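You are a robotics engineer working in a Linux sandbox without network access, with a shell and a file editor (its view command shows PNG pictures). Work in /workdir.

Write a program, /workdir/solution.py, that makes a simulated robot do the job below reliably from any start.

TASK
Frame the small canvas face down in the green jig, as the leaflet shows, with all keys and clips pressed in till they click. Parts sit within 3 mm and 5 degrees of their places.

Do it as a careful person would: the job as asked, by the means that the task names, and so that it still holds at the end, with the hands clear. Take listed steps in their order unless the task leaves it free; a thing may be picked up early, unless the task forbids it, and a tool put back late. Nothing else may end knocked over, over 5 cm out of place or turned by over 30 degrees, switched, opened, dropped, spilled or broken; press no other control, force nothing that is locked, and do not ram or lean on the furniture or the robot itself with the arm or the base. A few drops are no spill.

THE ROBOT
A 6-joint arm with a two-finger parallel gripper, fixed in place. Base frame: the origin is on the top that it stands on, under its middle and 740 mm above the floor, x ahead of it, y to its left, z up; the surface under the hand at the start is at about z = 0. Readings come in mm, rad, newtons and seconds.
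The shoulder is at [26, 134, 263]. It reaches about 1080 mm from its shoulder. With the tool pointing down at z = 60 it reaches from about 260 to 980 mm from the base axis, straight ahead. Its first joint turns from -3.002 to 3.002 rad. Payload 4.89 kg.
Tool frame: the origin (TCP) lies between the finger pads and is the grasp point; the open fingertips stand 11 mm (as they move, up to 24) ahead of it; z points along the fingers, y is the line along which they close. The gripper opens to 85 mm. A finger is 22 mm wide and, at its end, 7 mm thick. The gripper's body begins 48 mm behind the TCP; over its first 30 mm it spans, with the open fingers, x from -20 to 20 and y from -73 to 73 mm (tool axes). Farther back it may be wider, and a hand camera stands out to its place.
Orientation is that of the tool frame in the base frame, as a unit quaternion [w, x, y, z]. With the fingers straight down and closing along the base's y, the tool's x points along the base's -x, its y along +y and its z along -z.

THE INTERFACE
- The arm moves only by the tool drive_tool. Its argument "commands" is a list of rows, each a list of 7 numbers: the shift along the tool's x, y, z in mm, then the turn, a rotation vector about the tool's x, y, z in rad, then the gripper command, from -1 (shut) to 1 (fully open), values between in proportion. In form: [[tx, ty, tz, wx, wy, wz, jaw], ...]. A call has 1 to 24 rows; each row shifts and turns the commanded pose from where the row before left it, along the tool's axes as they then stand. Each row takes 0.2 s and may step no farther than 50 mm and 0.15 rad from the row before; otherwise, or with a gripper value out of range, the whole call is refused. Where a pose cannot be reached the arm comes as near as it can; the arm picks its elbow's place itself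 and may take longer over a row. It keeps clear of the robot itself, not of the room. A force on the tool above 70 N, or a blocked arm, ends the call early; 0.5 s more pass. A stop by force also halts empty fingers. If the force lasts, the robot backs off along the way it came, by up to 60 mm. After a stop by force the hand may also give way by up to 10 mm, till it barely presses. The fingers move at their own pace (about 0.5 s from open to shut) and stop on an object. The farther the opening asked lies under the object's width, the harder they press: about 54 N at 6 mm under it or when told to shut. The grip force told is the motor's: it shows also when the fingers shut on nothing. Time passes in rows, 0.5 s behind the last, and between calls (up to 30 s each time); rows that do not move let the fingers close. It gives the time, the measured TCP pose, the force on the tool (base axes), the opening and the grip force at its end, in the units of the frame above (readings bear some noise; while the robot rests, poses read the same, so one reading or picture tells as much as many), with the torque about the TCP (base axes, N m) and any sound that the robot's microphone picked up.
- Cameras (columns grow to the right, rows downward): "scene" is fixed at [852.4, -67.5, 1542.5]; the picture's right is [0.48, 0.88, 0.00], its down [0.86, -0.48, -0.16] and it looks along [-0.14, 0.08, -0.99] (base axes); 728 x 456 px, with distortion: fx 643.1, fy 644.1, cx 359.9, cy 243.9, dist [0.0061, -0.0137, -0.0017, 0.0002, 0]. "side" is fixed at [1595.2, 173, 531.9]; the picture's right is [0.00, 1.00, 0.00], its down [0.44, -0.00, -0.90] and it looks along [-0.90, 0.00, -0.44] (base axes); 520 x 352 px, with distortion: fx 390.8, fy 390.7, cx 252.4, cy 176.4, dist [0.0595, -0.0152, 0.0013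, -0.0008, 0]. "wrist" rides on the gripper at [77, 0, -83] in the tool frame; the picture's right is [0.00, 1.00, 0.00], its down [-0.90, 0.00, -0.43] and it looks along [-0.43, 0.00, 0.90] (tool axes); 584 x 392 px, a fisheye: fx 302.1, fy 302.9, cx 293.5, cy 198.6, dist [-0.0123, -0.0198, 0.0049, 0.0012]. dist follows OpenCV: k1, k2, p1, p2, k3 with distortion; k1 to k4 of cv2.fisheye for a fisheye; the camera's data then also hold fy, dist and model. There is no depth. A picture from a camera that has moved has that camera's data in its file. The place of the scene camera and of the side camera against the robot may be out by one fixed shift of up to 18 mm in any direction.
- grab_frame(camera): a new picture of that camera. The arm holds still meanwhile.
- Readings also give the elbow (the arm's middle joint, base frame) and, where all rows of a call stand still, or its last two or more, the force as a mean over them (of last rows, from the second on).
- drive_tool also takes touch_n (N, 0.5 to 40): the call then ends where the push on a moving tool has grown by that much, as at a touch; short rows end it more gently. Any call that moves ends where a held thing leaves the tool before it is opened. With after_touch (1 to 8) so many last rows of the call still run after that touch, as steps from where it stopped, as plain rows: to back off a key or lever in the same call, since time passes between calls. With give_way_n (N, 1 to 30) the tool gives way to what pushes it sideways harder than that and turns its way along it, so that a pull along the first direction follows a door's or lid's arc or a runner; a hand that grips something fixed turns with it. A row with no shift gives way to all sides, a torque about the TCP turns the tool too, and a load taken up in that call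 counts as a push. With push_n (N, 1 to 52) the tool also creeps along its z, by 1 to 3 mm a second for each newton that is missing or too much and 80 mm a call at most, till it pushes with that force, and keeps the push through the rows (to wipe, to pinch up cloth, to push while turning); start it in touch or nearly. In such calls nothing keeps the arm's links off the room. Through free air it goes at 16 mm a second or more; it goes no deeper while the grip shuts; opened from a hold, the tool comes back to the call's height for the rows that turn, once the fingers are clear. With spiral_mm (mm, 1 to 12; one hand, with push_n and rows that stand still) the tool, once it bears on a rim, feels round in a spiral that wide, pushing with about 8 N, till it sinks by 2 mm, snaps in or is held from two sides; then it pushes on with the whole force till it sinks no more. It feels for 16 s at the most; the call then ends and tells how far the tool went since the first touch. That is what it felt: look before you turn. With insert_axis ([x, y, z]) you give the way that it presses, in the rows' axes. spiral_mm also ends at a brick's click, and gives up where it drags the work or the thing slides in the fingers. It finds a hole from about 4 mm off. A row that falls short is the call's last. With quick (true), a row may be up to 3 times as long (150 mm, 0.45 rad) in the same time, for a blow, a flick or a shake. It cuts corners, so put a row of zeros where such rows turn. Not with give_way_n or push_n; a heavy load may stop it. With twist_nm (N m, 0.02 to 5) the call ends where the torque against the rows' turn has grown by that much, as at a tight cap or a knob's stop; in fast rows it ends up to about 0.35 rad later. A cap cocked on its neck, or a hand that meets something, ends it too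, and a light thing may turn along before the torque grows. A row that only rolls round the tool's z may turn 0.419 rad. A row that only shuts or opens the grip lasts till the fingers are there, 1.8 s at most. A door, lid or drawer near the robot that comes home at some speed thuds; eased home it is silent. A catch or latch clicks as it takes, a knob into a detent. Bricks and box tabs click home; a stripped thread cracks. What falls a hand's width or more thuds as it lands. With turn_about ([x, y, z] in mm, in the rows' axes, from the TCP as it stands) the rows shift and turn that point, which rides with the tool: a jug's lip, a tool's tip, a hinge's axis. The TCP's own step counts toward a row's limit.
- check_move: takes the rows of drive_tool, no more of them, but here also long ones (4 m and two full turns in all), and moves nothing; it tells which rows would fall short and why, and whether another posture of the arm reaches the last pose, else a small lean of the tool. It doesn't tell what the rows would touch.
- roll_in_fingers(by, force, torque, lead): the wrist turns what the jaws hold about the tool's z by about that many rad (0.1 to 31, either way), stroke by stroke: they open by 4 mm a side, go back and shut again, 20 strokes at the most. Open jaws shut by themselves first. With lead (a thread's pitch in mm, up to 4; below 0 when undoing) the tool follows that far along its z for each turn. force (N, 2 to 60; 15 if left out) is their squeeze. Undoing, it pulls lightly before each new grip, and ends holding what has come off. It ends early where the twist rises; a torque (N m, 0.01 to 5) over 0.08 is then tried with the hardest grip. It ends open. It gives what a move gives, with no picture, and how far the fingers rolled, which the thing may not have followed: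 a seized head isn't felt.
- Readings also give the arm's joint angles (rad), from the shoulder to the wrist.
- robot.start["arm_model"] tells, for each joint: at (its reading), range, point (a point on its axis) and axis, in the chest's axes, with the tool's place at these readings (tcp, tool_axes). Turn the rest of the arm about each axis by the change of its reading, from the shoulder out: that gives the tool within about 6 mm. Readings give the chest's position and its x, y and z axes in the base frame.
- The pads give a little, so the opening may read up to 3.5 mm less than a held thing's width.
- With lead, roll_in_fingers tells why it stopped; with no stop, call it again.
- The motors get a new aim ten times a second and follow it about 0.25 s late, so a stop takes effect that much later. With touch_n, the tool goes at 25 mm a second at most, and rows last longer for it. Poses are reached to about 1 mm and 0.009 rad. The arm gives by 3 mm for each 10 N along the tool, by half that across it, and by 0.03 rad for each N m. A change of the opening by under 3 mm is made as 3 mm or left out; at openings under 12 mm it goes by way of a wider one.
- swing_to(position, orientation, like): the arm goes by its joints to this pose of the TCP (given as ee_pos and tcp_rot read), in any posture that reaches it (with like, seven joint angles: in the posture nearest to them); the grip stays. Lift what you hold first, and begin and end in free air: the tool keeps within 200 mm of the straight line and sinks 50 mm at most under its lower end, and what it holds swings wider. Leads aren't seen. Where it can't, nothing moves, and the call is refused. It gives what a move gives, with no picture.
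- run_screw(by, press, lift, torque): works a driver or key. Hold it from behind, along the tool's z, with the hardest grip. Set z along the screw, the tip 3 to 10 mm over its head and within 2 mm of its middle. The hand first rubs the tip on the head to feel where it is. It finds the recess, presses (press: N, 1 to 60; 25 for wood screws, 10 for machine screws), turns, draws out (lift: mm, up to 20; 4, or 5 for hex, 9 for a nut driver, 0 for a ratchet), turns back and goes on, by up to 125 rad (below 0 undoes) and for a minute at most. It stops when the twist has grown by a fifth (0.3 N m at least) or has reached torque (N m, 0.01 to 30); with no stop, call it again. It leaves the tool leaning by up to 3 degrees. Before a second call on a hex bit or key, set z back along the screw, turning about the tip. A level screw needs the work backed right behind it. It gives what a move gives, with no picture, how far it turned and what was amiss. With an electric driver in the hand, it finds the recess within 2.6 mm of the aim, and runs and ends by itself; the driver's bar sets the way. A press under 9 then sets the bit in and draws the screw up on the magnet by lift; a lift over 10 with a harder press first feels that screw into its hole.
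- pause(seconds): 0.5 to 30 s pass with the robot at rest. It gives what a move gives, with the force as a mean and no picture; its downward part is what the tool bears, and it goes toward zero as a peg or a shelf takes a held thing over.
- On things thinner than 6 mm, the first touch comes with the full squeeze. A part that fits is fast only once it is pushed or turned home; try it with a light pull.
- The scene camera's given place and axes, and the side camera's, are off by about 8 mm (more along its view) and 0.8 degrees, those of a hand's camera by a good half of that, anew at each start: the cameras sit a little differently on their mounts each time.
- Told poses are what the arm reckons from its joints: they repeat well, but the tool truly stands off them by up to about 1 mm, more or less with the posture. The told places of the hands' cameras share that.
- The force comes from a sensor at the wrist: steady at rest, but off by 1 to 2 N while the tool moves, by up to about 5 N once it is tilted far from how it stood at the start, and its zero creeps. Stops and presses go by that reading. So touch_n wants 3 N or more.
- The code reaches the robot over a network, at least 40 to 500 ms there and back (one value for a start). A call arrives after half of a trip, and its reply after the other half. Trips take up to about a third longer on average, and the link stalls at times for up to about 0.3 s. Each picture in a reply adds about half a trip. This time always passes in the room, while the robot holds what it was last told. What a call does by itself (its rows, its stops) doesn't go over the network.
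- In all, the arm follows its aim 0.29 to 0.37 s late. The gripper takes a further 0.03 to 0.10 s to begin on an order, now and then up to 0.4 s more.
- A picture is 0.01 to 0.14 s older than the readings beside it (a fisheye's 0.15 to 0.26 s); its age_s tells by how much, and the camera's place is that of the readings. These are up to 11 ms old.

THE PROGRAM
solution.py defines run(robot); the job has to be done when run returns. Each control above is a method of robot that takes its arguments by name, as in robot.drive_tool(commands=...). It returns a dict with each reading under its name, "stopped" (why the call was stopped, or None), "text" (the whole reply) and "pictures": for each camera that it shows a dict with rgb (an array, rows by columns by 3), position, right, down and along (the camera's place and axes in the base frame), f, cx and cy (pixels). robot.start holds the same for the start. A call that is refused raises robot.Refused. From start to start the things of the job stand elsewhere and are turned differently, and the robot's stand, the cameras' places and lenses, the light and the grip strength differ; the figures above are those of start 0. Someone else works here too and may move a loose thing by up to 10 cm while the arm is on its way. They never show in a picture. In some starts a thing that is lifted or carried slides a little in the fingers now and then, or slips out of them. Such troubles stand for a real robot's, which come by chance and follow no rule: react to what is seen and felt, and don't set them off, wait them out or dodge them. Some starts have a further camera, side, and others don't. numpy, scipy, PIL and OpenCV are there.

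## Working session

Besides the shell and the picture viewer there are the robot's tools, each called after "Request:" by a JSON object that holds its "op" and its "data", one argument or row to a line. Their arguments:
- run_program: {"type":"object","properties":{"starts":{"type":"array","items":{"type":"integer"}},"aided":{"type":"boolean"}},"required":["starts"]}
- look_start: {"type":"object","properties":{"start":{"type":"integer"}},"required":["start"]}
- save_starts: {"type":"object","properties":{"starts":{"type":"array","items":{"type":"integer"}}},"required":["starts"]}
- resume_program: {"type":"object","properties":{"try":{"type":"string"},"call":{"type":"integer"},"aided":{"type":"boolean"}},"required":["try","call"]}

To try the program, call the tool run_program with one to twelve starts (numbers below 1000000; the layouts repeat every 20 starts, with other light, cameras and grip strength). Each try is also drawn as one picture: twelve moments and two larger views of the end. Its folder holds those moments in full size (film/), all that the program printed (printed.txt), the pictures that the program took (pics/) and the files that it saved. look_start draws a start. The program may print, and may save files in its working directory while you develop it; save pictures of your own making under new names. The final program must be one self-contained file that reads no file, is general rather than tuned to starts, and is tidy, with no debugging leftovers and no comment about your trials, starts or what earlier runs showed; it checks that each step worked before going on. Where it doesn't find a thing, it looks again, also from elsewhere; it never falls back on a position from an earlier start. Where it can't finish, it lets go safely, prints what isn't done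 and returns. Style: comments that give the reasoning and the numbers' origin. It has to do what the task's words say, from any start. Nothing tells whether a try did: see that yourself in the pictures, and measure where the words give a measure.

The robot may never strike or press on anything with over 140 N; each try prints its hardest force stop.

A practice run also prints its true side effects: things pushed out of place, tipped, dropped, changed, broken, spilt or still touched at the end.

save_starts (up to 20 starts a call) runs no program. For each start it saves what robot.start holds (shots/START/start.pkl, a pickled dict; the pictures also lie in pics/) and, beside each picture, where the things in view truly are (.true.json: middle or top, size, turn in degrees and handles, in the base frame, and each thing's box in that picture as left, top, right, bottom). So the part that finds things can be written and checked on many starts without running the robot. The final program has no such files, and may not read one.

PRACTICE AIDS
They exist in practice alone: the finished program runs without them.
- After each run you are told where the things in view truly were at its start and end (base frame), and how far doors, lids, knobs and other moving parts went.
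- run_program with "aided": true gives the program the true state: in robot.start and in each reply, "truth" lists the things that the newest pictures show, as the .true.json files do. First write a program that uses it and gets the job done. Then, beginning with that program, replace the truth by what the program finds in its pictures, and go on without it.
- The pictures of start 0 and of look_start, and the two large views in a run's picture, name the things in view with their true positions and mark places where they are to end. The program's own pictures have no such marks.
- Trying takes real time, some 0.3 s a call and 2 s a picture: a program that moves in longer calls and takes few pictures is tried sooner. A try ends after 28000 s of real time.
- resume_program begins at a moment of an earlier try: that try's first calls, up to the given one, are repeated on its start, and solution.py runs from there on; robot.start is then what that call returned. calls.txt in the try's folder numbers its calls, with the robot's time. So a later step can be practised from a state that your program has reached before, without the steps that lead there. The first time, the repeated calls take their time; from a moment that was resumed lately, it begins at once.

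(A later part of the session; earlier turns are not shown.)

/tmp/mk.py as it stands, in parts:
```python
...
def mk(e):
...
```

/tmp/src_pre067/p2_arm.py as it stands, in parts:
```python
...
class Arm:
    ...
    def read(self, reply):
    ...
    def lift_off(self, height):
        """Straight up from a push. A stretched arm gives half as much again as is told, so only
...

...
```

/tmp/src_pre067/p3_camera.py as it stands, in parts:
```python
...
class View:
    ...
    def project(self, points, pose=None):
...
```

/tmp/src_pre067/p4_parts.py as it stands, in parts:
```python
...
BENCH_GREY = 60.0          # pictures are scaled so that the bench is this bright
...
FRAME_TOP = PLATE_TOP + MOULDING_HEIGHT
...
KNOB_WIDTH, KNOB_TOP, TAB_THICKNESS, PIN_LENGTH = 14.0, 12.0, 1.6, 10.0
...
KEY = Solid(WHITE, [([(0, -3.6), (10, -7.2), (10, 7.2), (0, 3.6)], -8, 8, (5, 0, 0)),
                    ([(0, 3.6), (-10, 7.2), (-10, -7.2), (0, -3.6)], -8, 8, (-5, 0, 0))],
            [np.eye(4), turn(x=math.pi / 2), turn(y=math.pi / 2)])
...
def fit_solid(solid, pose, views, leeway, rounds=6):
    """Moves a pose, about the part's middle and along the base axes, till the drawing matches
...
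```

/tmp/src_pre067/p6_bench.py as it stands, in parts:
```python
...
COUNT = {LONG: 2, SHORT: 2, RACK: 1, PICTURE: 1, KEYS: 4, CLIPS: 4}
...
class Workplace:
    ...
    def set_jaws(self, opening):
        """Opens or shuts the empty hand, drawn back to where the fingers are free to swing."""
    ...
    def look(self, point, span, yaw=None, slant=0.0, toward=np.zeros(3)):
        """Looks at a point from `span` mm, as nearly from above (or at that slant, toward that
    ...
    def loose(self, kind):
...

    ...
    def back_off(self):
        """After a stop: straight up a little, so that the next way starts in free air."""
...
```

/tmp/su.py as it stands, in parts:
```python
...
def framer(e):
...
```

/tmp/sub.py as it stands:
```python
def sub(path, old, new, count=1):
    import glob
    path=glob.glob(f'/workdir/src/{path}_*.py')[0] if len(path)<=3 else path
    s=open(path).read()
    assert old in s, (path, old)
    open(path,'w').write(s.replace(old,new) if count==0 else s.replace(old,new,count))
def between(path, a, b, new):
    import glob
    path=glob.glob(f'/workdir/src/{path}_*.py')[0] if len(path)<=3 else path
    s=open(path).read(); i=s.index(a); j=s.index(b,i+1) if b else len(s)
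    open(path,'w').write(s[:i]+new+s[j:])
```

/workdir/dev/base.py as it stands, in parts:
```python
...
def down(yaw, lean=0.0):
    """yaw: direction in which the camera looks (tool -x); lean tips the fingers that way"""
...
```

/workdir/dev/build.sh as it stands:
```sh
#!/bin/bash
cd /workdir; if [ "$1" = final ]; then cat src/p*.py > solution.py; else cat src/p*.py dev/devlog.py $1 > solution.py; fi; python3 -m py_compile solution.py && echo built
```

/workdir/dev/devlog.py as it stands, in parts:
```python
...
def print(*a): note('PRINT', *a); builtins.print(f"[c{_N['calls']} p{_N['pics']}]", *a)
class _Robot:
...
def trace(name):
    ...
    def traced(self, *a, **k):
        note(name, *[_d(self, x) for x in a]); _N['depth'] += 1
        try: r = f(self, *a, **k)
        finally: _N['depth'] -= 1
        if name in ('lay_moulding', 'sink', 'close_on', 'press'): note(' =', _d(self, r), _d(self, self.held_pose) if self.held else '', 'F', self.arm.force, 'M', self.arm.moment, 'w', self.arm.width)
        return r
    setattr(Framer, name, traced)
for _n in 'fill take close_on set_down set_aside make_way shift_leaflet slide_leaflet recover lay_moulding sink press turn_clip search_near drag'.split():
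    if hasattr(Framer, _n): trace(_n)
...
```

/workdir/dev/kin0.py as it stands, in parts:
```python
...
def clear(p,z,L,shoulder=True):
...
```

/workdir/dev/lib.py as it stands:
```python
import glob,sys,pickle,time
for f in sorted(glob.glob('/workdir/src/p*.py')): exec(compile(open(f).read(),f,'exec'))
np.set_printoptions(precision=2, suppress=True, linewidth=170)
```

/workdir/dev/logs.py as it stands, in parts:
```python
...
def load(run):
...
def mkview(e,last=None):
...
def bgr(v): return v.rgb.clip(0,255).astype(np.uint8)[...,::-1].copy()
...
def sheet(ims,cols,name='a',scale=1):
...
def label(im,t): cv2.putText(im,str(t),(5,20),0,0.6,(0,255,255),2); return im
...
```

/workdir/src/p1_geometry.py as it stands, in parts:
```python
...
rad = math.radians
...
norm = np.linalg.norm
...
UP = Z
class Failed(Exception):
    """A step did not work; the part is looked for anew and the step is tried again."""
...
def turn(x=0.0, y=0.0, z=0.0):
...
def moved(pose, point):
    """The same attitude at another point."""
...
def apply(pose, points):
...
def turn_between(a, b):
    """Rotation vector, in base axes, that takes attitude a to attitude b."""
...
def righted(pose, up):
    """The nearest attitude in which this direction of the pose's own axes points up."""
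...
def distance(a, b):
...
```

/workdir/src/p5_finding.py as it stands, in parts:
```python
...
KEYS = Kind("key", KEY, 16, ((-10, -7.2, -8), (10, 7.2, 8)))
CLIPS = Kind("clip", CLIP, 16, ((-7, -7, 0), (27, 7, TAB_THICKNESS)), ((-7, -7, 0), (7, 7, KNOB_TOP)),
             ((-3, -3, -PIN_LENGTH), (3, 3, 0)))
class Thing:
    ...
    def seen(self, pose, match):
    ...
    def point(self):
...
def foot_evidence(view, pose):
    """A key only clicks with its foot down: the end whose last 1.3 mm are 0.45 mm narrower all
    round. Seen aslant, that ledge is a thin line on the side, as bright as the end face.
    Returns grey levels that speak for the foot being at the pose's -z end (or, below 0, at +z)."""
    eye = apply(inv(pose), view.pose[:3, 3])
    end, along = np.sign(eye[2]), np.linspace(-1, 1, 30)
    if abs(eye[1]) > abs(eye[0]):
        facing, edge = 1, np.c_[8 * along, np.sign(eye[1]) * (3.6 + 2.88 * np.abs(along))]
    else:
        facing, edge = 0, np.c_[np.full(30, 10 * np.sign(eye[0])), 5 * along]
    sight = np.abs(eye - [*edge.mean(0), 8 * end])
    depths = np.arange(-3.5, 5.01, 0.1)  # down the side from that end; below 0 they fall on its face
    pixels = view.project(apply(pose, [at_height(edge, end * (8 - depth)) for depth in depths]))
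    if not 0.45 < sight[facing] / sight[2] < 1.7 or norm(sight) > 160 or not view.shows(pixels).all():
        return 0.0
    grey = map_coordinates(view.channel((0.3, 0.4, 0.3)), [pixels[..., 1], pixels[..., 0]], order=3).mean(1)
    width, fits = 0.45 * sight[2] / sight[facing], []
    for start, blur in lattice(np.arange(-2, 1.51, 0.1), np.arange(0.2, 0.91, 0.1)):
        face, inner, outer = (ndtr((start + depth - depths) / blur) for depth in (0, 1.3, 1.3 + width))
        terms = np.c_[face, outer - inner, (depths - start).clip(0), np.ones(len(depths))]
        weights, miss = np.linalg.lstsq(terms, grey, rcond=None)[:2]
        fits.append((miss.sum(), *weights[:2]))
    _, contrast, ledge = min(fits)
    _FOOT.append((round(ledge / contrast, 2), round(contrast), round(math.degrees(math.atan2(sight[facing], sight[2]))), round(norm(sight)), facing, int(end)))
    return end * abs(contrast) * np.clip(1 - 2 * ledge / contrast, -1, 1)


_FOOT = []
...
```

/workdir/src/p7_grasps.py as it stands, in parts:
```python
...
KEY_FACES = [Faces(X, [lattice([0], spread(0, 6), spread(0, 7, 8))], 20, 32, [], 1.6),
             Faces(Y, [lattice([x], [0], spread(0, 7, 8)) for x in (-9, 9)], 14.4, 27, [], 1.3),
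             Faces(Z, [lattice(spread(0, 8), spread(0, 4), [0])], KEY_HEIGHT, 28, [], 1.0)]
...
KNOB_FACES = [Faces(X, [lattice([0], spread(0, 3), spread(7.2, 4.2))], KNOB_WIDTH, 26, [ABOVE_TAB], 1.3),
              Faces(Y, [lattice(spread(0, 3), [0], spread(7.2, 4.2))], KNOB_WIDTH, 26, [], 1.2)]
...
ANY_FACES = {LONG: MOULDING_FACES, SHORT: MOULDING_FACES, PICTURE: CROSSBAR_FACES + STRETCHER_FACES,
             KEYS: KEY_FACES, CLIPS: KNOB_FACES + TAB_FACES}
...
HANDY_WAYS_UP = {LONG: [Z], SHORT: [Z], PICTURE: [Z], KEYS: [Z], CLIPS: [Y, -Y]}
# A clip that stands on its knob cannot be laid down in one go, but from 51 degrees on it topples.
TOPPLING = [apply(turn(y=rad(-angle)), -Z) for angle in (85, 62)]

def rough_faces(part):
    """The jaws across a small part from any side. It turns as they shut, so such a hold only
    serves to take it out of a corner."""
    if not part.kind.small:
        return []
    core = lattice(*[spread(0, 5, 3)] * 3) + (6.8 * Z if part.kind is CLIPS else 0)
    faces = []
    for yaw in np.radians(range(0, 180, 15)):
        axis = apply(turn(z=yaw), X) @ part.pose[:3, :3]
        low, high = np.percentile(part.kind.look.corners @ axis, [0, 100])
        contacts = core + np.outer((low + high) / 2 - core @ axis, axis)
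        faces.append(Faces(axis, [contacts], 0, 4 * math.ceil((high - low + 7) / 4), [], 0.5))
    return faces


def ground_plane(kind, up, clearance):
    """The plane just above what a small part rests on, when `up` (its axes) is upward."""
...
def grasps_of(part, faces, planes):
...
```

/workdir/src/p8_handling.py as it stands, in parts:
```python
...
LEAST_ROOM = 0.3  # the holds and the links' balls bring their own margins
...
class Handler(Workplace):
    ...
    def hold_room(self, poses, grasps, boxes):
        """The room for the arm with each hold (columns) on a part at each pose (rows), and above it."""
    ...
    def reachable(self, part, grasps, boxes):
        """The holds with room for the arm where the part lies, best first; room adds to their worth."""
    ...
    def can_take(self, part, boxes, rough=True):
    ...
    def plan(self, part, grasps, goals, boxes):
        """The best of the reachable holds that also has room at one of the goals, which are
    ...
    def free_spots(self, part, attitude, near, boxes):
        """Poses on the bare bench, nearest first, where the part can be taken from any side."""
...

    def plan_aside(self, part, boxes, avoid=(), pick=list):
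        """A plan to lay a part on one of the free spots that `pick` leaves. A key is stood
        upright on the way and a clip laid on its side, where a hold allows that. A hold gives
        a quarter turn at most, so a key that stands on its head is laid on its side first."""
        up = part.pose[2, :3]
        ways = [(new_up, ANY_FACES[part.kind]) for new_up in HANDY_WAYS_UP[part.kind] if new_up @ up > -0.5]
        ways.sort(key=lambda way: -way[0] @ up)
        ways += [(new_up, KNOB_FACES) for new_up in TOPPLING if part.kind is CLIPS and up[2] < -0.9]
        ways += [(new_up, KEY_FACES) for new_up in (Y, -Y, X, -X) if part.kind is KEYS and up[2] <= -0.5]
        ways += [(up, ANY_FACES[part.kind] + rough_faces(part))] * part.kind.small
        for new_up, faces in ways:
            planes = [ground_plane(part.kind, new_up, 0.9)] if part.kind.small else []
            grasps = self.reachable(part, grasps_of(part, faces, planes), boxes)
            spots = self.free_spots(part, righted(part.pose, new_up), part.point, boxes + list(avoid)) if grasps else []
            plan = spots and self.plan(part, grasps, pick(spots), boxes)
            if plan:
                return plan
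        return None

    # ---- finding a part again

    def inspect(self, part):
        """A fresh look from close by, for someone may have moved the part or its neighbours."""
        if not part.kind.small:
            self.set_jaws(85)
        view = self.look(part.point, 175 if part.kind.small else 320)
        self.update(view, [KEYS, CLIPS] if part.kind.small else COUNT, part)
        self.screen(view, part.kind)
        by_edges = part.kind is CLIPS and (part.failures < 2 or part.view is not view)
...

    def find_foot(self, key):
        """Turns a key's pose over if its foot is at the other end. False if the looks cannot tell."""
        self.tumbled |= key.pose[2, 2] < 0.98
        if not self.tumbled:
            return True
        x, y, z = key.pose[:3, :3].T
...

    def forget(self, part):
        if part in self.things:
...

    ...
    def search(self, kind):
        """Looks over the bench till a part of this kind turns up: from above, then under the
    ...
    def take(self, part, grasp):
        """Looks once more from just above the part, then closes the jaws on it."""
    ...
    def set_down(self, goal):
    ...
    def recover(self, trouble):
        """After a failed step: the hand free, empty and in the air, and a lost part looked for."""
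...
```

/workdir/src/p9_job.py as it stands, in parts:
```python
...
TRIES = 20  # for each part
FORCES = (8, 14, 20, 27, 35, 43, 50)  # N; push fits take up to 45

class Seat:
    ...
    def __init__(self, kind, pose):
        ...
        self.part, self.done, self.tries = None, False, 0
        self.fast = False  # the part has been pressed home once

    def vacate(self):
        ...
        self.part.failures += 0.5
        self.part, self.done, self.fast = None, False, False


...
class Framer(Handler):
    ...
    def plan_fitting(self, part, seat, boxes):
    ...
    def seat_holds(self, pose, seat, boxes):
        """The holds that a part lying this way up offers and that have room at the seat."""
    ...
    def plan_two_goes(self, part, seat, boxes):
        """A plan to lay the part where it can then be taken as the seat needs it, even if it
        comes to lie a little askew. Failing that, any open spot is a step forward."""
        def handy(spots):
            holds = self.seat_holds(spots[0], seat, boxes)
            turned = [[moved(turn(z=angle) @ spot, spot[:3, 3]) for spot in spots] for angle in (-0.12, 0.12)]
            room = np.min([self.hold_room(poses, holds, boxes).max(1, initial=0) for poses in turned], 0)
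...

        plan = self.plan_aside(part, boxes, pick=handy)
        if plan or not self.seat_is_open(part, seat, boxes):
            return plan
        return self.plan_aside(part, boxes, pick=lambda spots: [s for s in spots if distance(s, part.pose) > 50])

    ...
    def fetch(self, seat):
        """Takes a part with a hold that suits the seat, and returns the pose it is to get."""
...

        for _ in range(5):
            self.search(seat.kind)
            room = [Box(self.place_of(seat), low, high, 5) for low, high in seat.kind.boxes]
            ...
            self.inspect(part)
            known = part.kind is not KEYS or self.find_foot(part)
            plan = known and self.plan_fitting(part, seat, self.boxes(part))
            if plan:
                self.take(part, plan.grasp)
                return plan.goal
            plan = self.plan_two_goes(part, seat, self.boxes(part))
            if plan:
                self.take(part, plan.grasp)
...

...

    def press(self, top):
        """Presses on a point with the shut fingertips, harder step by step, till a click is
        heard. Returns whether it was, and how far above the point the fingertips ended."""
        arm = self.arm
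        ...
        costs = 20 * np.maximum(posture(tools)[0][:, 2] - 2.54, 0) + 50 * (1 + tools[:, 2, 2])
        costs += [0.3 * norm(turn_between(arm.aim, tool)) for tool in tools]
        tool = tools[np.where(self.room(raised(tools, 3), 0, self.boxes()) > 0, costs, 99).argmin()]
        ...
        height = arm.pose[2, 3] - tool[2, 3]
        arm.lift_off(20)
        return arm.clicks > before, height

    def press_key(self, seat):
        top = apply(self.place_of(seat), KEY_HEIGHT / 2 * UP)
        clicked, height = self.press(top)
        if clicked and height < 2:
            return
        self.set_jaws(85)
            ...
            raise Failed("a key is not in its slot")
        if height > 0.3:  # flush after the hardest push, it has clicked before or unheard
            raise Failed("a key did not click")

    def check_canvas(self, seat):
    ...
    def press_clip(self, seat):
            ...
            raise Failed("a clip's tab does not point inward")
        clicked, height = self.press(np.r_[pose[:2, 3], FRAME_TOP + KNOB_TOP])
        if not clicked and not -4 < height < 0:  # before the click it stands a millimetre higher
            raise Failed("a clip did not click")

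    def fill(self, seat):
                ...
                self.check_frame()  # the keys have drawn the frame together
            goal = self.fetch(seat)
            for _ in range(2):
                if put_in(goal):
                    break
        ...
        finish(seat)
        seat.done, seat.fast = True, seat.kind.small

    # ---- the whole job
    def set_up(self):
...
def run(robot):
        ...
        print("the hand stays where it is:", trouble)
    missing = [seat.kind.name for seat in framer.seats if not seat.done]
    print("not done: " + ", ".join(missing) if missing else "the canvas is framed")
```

```bash
cd /workdir; export OMP_NUM_THREADS=1; ls dev; cat dev/mk.py; cat > /tmp/k6.py <<'E'
exec(open('/workdir/dev/logs.py').read().split("if __name__")[0])
exec(open('/workdir/dev/mk.py').read()) if False else None
class R:
    start=dict(tcp_rot=[0,0,1,0],ee_pos=[600,200,300],wrist_force=[0,0,0],moment=[0,0,0],gripper_width=85,stopped=None)
def state(run,i):
    e=load(run)[i]; f=Framer(R()); KIND={k.name:k for k in COUNT}
    f.jig,f.leaflet,f.doubt,f.frame=e['jig'],e['leaflet'],4.0,e['jig']; f.arm.aim=f.arm.pose=e['tool']
    f.things=[Thing(KIND[n],p,m,None) for n,p,_,m in e['things']]
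    return f,e
if __name__=='__main__':
  for run,i in (('067_start84',22),('067_start6',21),('067_start79',28),('067_start9',30)):
    f,e=state(run,i)
    key=min(f.loose(KEYS),key=lambda k:norm(k.point-e['tool'][:3,3])); print(run,key.point,key.pose[2,:3])
    boxes=f.boxes(key)
    for new_up in (Y,-Y,X,-X,Z,-Z):
        if abs(new_up@key.pose[2,:3])>.5: continue
        gs=grasps_of(key,KEY_FACES,[ground_plane(KEYS,new_up,0.9)])
        gaps=f.hold_room([key.pose],gs,boxes)[0]
        r=f.reachable(key,gs,boxes)
        spots=f.free_spots(key,righted(key.pose,new_up),key.point,boxes)
        print(new_up,len(gs),sorted({(round(math.degrees(math.acos(-(key.pose@g.tool)[2,2]))),round(x)) for g,x in zip(gs,gaps)}),len(r),len(spots),f.plan(key,r,spots,boxes) is not None)
E
python3 /tmp/k6.py
```

```text
base.py
benchshow.py
build.sh
c0.npy
c1.npy
c5.npy
cache.py
calib0.py
cast.pkl
clipbench.py
clipfit0.py
clipset.py
col.py
crops.py
det.py
devlog.py
dims.py
dims2.py
edge.py
edge0.py
ex1.py
ex10.py
ex11.py
ex12.py
ex2.py
ex3.py
ex4.py
ex5.py
ex6.py
ex7.py
ex8.py
ex9.py
exlib.py
fake.py
fake2.py
fit5.py
jigs.pkl
kin0.py
largebench.py
lay.py
layouts.pkl
leafdbg.py
lib.py
logs.py
mk.py
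mont.py
plan.py
raw.py
resume.py
sim.py
sinks.py
small0.py
t1.py
t2.py
t2.sh
t3.py
tr.sh
undist.py
why.py
exec(open('/workdir/dev/logs.py').read().split("if __name__")[0])
class R:
    start=dict(tcp_rot=[0,0,1,0],ee_pos=[600,200,300],wrist_force=[0,0,0],moment=[0,0,0],gripper_width=26,stopped=None)
    class Refused(Exception): pass
def mk(e):
    f=Framer(R); KIND={k.name:k for k in COUNT}
    f.jig, f.leaflet, f.mount, f.gain, f.frame, f.leaflet_home, f.doubt = e['jig'], e['leaflet'], e['mount'], e['balance'], e['frame'], e['home'], 4.0
    for name, pose, placed, match in e['things']:
        t = Thing(KIND[name], pose, match, None); t.placed = placed; f.things.append(t)
    f.arm.aim=f.arm.pose=e['tool']; f.arm.can_follow=lambda p:True; f.arm.opening=f.arm.width=e['width']
    return f
067_start84 [569.99 505.18   8.  ] [0. 0. 1.]
[0. 1. 0.] 12 [(0, 9), (15, 8), (30, 0), (45, -13), (58, -25)] 6 40 False
[-0. -1. -0.] 12 [(0, 7), (0, 8), (15, 1), (30, -16), (45, -49), (58, -99)] 6 40 False
[1. 0. 0.] 0 [] 0 40 False
[-1. -0. -0.] 0 [] 0 40 False
067_start6 [ 25.08 740.47   8.  ] [0. 0. 1.]
[0. 1. 0.] 12 [(0, -99), (0, 8), (0, 13), (15, -99), (15, -15), (30, -99), (30, -55), (45, -99), (45, -74), (58, -99), (58, -84)] 2 100 False
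[-0. -1. -0.] 12 [(0, -99), (0, 19), (0, 20), (15, -99), (15, 4), (30, -99), (30, -23), (45, -99), (58, -99)] 3 100 False
[1. 0. 0.] 0 [] 0 100 False
[-1. -0. -0.] 0 [] 0 100 False
067_start79 [575.68 638.42   7.2 ] [0. 1. 0.]
[1. 0. 0.] 16 [(0, -99), (0, 29), (0, 31), (15, -99), (15, -8), (15, -4), (30, -99), (45, -99), (58, -99)] 2 100 False
[-1. -0. -0.] 16 [(0, -99), (0, 24), (0, 27), (15, -99), (15, -4), (15, 7), (30, -99), (30, -28), (45, -99), (45, -57), (58, -99), (58, -56)] 3 100 False
[0. 0. 1.] 16 [(0, 21), (0, 26), (0, 30), (0, 34), (15, -2), (15, 33), (15, 36), (30, 25), (30, 28), (45, -8), (45, 20), (58, -35), (58, 11)] 12 100 True
[-0. -0. -1.] 16 [(0, 8), (0, 13), (0, 22), (0, 25), (15, -22), (15, -17), (15, -8), (15, -7), (15, 37), (30, -37), (30, -13), (45, -53), (58, -90)] 6 100 False
067_start9 [146.64 519.57  10.  ] [-1.  0.  0.]
[0. 1. 0.] 12 [(0, -99), (0, 16), (0, 17), (15, -99), (15, 17), (30, 2), (45, -99), (58, -99)] 5 100 True
[-0. -1. -0.] 12 [(0, -99), (0, 20), (0, 21), (15, -99), (15, 22), (30, -99), (30, 25), (45, -99), (45, 20), (58, -99), (58, -3)] 5 100 True
[0. 0. 1.] 0 [] 0 100 False
[-0. -0. -1.] 0 [] 0 100 False
```

```bash
cd /workdir; export OMP_NUM_THREADS=1; cat > /tmp/k7.py <<'E'
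exec(open('/workdir/dev/logs.py').read().split("if __name__")[0])
import glob
ims=[]
for run in sys.argv[1:]:
    L=load(run)
    for i,e in enumerate(L):
        if 'find_foot' not in e['by']: continue
        v=mkview(e)
        t=min([t for t in e['things'] if t[0]=='key' and not t[2]],key=lambda t:norm(t[1][:3,3]-e['tool'][:3,3]))
        _FOOT.clear(); foot_evidence(v,t[1]); pose,m=fit_solid(KEY,t[1],[v],(1.5,1.5,0,0,0,0.1),3); foot_evidence(v,pose)
        if len(_FOOT)<2: print(run,i,'none'); continue
        if max(_FOOT[0][0],_FOOT[1][0])>0.1:
            print(run,i,*[f"{x[0]:.2f} c{x[1]} th{x[2]}" for x in _FOOT],(pose[:3,3]-t[1][:3,3]).round(1),round(math.degrees(norm(turn_between(pose,t[1]))),1))
            P=pose[:3,3]; p=v.project(P); d=norm(P-v.pose[:3,3]); rr=int(16*302/d)
            ims.append(label(cv2.resize(cv2.getRectSubPix(bgr(v),(2*rr,2*rr),tuple(float(x) for x in p.round()+.5)),(300,300),interpolation=cv2.INTER_CUBIC),f"{run[-2:]} {i} {_FOOT[0][0]:.2f}"))
sheet(ims,5,'a')
E
python3 /tmp/k7.py 067_start79 067_start9 067_start12 067_start6 067_start84
```

```text
067_start79 23 0.86 c-88 th55 0.96 c-90 th55 [0.4 0.3 0. ] 0.1
067_start79 27 0.97 c-84 th55 1.06 c-85 th55 [0.4 0.3 0. ] 0.1
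067_start79 32 0.06 c-83 th54 0.11 c-85 th54 [-0.1  0.3  0. ] 0.1
067_start79 33 0.85 c-64 th54 0.56 c-58 th54 [-0.1 -0.4  0. ] 0.0
067_start79 37 0.64 c-53 th54 0.66 c-53 th54 [0.1 0.  0. ] 0.1
067_start79 41 1.00 c-61 th54 0.95 c-61 th55 [0.2 0.2 0. ] 0.1
067_start9 21 0.11 c-80 th51 0.10 c-80 th51 [ 0.3 -0.2  0. ] 1.1
067_start9 22 1.44 c-60 th51 1.34 c-57 th51 [ 0.1 -0.   0. ] 0.6
067_start9 26 1.05 c-107 th58 0.68 c-94 th58 [0.3 0.  0. ] 0.4
067_start9 30 0.43 c-90 th58 0.48 c-91 th58 [-0.1  0.2  0. ] 0.1
067_start9 33 -0.03 c-59 th51 0.11 c-64 th51 [0.  0.5 0. ] 1.4
067_start9 34 1.15 c-100 th58 1.17 c-97 th58 [0.2 0.6 0. ] 0.1
067_start9 37 0.01 c-64 th51 0.15 c-70 th51 [0.2 0.2 0. ] 1.1
067_start9 38 0.53 c-91 th58 0.66 c-95 th58 [-0.1  0.2  0. ] 0.4
067_start12 22 0.33 c-91 th53 0.18 c-88 th53 [-0.7 -0.1  0. ] 0.3
067_start12 26 1.13 c-105 th53 1.07 c-104 th53 [-0.3 -0.1  0. ] 0.1
067_start12 27 -0.06 c-71 th53 0.13 c-79 th53 [ 0.5 -0.   0. ] 0.5
067_start6 29 0.01 c89 th39 0.11 c94 th39 [-0.3 -0.6  0. ] 0.3
067_start6 32 0.12 c43 th40 0.02 c41 th40 [ 0.5 -0.1  0. ] 0.4
067_start84 16 none
```

View /workdir/view/a.jpg

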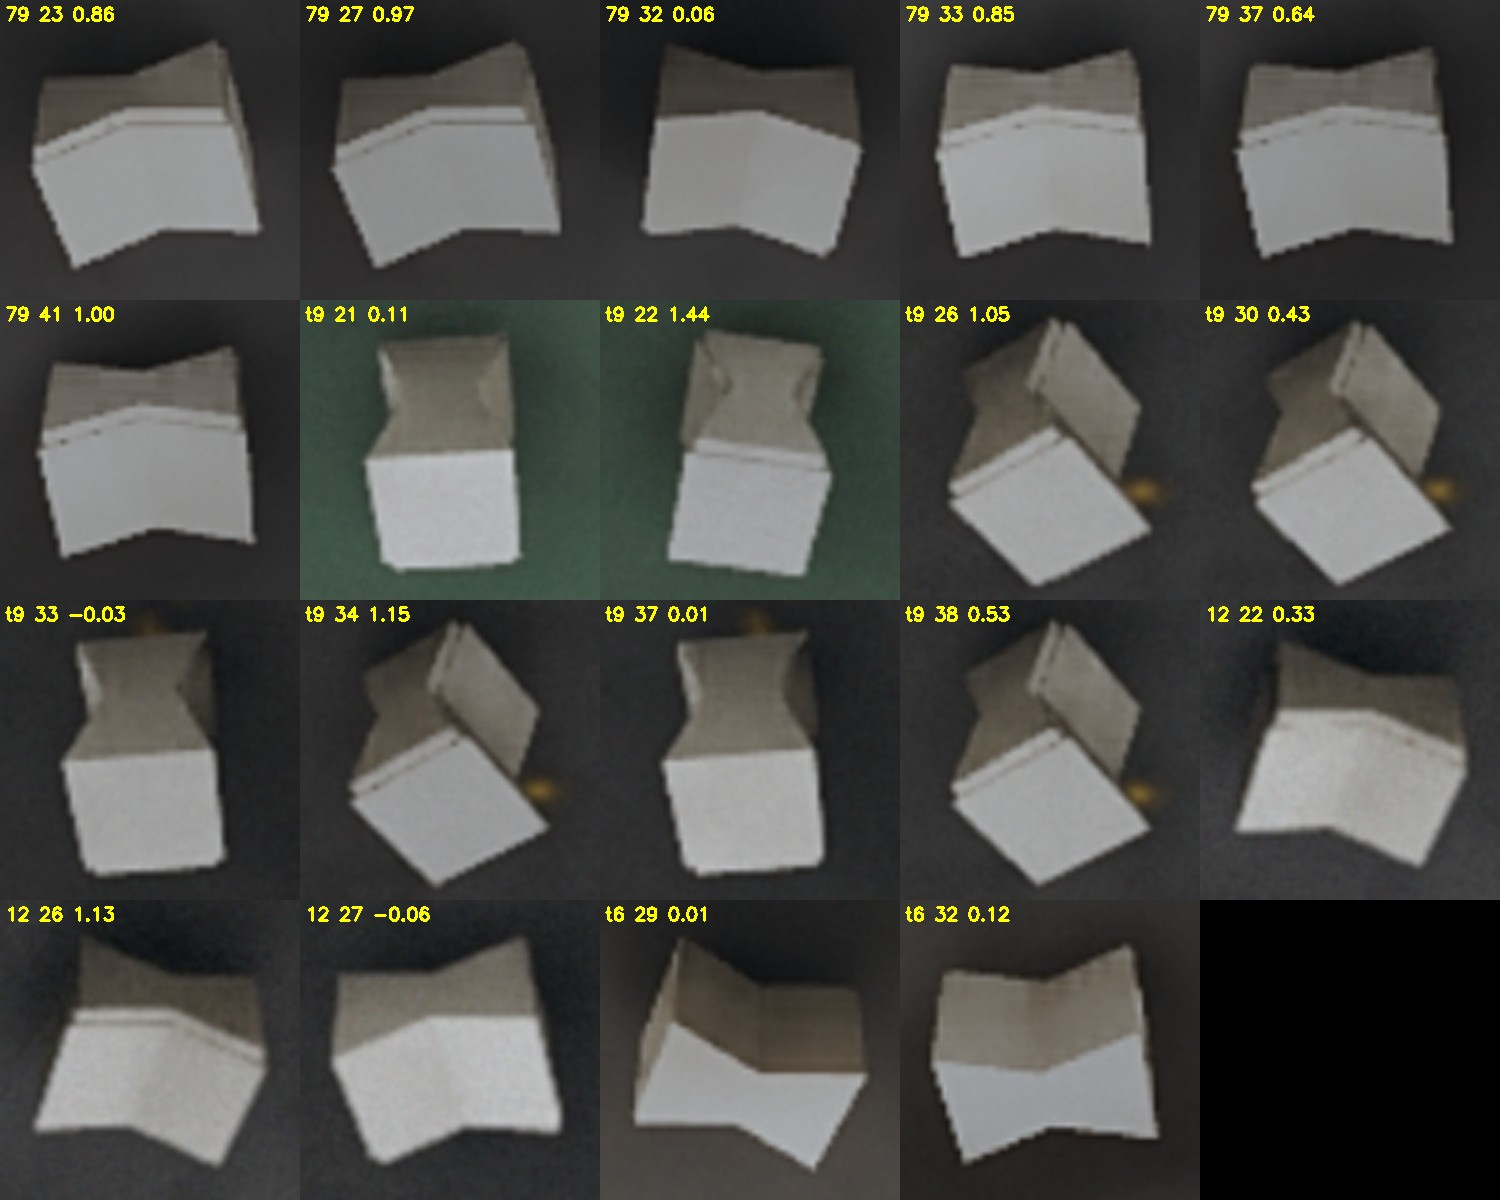

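```bash
cd /workdir; cat > /tmp/e2.py <<'E'
exec(open('/tmp/sub.py').read())
sub('p5','np.clip(1 - 2 * ledge / contrast, -1, 1)','np.clip(1 - 3 * ledge / contrast, -1, 1)')
between('p7','# A clip that stands on its knob','def rough_faces','''

def handy_ways_up(part):
    """The directions that a part had best be laid with upward, each with the faces to hold it by.
    A hold gives a quarter turn at most, and often less."""
    up = part.pose[2, :3]
    ways = sorted((way for way in HANDY_WAYS_UP[part.kind] if way @ up > -0.5), key=lambda way: -way @ up)
    if part.kind is KEYS:  # from its head or an end it goes by way of its side; from 48 degrees on it topples
        ways += [Y, -Y] if up[2] < 0.5 and abs(up[1]) < 0.7 else []
        ways += [apply(turn(*rad(65) * np.cross(up, way)), up) for way in ways if abs(way @ up) < 0.1]
    ways = [(way, ANY_FACES[part.kind]) for way in ways]
    if part.kind is CLIPS and up[2] < -0.9:  # it stands on its knob; from 51 degrees on it topples
        ways += [(apply(turn(y=rad(-angle)), -Z), KNOB_FACES) for angle in (85, 62)]
    return ways


''')
between('p8','    def plan_aside(','        for new_up, faces in ways:','''    def handy_spots(self, spots, holds, boxes):
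        """The spots where one of the holds has room, even if the part comes to lie a little askew."""
        turned = [[moved(turn(z=angle) @ spot, spot[:3, 3]) for spot in spots] for angle in (-0.12, 0.12)]
        room = np.min([self.hold_room(poses, holds, boxes).max(1, initial=0) for poses in turned], 0)
        return [spot for spot, gap in zip(spots, room) if gap > LEAST_ROOM]

    def plan_aside(self, part, boxes, avoid=(), pick=list):
        """A plan to lay a part on one of the free spots that `pick` leaves. A key is stood
        upright on the way and a clip laid on its side, where a hold allows that."""
        ways = handy_ways_up(part) + [(part.pose[2, :3], ANY_FACES[part.kind] + rough_faces(part))] * part.kind.small
''')
sub('p8','''    # ---- finding a part again
''','''    def plan_righting(self, key, boxes):
        """A plan that brings a fallen key nearer to standing on its foot. If the hand cannot lean
        far enough for that where the key lies, the key first goes to where it can."""
        def pick(spots):
            if spots[0][2, :3] @ key.pose[2, :3] < 0.95:
                return spots
            holds = []
            for new_up, faces in handy_ways_up(key):
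                grasps = grasps_of(key, faces, [ground_plane(KEYS, new_up, 0.9)])
                room = self.hold_room([moved(turn(z=yaw) @ righted(key.pose, new_up), spot[:3, 3] + 3 * UP)
                                       for spot in spots[::20] for yaw in np.radians(range(0, 360, 45))], grasps, boxes)
                holds += [grasp for grasp, gap in zip(grasps, room.max(0)) if gap > LEAST_ROOM]
            elsewhere = [spot for spot in spots if distance(spot, key.pose) > 50]
            return elsewhere and (self.handy_spots(elsewhere, holds, boxes) or elsewhere)

        return self.plan_aside(key, boxes, pick=pick)

    # ---- finding a part again
''')
between('p8','    def find_foot(','    def forget(','''    def stands_on_foot(self, key):
        """Whether a key is sure to stand foot down. Its pose is turned over if the foot is seen
        at the other end. The ledge is hardly a pixel wide, so several looks are added up."""
        self.tumbled |= key.pose[2, 2] < 0.98
        if not self.tumbled:
            return True
        x, y, z = key.pose[:3, :3].T
        evidence = 0.0
        self.set_jaws(85)
        for side in (y, -y, x, -x) if abs(z[2]) > 0.7 else (z, -z):
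            try:
                evidence += foot_evidence(self.look(key.point, 115, slant=0.7, toward=side), key.pose)
            except Failed:
                self.back_off()
            if abs(evidence) > 2 * BENCH_GREY:
                break
        if evidence < 0:
            key.pose = key.pose @ turn(y=math.pi)
        return evidence > 0.5 * BENCH_GREY and z[2] > 0.98

''')
between('p9','''        def handy(spots):''','''        if plan or not self.seat_is_open''','''        plan = self.plan_aside(part, boxes,
                               pick=lambda spots: self.handy_spots(spots, self.seat_holds(spots[0], seat, boxes), boxes))
''')
sub('p9','''        """A plan to lay the part where it can then be taken as the seat needs it, even if it
        comes to lie a little askew. Failing that, any open spot is a step forward."""
        plan = self.plan_aside(part, boxes,
                               pick=lambda spots: self.handy_spots(spots, self.seat_holds(spots[0], seat, boxes), boxes))
''','''        """A plan to lay the part where it can then be taken as the seat needs it. Failing that,
        any open spot is a step forward."""
        def handy(spots):
            return self.handy_spots(spots, self.seat_holds(spots[0], seat, boxes), boxes)

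        plan = self.plan_aside(part, boxes, pick=handy)
''')
sub('p9','''            known = part.kind is not KEYS or self.find_foot(part)
            plan = known and self.plan_fitting(part, seat, self.boxes(part))
''','''            ready, boxes = part.kind is not KEYS or self.stands_on_foot(part), self.boxes(part)
            plan = ready and self.plan_fitting(part, seat, boxes)
''')
sub('p9','''            plan = self.plan_two_goes(part, seat, self.boxes(part))
''','''            plan = self.plan_two_goes(part, seat, boxes) if ready else self.plan_righting(part, boxes)
''')
sub('p9','        for _ in range(5):\n            self.search(seat.kind)','        for _ in range(6):\n            self.search(seat.kind)')
# clicks
sub('p9','''        self.fast = False  # the part has been pressed home once
''','''        self.fast = False  # the part has been heard to click home
        self.clicks = self.presses = 0  # clicks heard before it was put in; presses on it since
''')
sub('p9','self.part, self.done, self.fast = None, False, False','self.part, self.done, self.fast, self.presses = None, False, False, 0')
sub('p9','''FORCES = (8''','''PRESSES = 6  # on a part that does not click
FORCES = (8''')
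sub('p9','''    def press(self, top):
        """Presses on a point with the shut fingertips, harder step by step, till a click is
        heard. Returns whether it was, and how far above the point the fingertips ended."""''','''    def press(self, seat, top):
        """Presses on the top of a part with the shut fingertips, harder step by step, till a click
        is heard. Returns how far above that top they ended. A repeat comes from another side."""''')
sub('p9','costs += [0.3 * norm(turn_between(arm.aim, tool)) for tool in tools]','costs += [0.3 * abs(norm(turn_between(arm.aim, tool)) - 0.5 * seat.presses) for tool in tools]')
sub('p9','''        arm.lift_off(20)
        return arm.clicks > before, height
''','''        arm.lift_off(20)
        seat.fast |= arm.clicks > seat.clicks  # a clip may have clicked as it was stood in
        seat.presses += 1
        return height
''')
sub('p9','''        clicked, height = self.press(top)
        if clicked and height < 2:
''','''        height = self.press(seat, top)
        if seat.fast and height < 2:
''')
sub('p9','''        if height > 0.3:  # flush after the hardest push, it has clicked before or unheard
            raise Failed("a key did not click")
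''','')
sub('p9','''        clicked, height = self.press(np.r_[pose[:2, 3], FRAME_TOP + KNOB_TOP])
        if not clicked and not -4 < height < 0:  # before the click it stands a millimetre higher
            raise Failed("a clip did not click")
''','''        self.press(seat, np.r_[pose[:2, 3], FRAME_TOP + KNOB_TOP])
''')
sub('p9','''            goal = self.fetch(seat)
            for _ in range(2):''','''            goal = self.fetch(seat)
            seat.clicks = self.arm.clicks
            for _ in range(2):''')
sub('p9','''        seat.done, seat.fast = True, seat.kind.small
''','''        # Under the fingertips a part is as low without the click as with it, so only the sound tells.
        if seat.kind.small and not seat.fast and seat.presses < PRESSES:
            raise Failed(f"a {seat.kind.name} did not click")
        seat.done = True
''')
sub('p9','''    missing = [seat.kind.name for seat in framer.seats if not seat.done]''','''    missing = [seat.kind.name for seat in framer.seats if not seat.done or seat.kind.small and not seat.fast]''')
E
python3 /tmp/e2.py; sed -i "s/for _n in 'fill take/for _n in 'stands_on_foot fill take/; s/if name in ('lay_moulding', 'sink', 'close_on', 'press'): note/if name == 'stands_on_foot' and _FOOT: note(' foot', r, [(float(x[0]), *x[1:]) for x in _FOOT]); _FOOT.clear()\n        if name in ('lay_moulding', 'sink', 'close_on', 'press'): note/" dev/devlog.py
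cat > /tmp/x4.py <<'E'

def run(robot):
    global foot_evidence
    f = Framer(_Robot(robot)); f.set_up(); f.tumbled = True
    def truth(key):
        t = min((t for t in f.truth if 'key' in t['name']), key=lambda t: norm(t['centre'] - key.point)); return t['tilt'], t['centre'][2]
    keys = [k for k in f.loose(KEYS) if k.best > 0.9 and f.can_take(k, f.boxes(k), False)]
    key = keys[0]
    real = foot_evidence; seen = []
    for sign in (-1, 1):
        def foot_evidence(v, p):
            n = len(_FOOT); r = real(v, p); seen.extend(f'{x[0]:.2f}/{x[1]}' for x in _FOOT[n:]); return sign * r
        for _ in range(8):
            try:
                if key not in f.things: key = min(f.loose(KEYS), key=lambda k: norm(k.point - key.point))
                f.inspect(key); seen.clear(); r = f.stands_on_foot(key)
                builtins.print(sign, r, key.point.round(), truth(key), *seen)
                if r: break
                plan = f.plan_righting(key, f.boxes(key))
                if not plan: print('no plan'); return
                f.take(key, plan.grasp); f.set_down(plan.goal)
            except Failed as e:
                print(str(e)[:60]); f.recover(str(e))
    builtins.print('cpu', time.process_time())
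E
dev/build.sh /tmp/x4.py; grep -n TOPPLING src/*
```

```text
built
```

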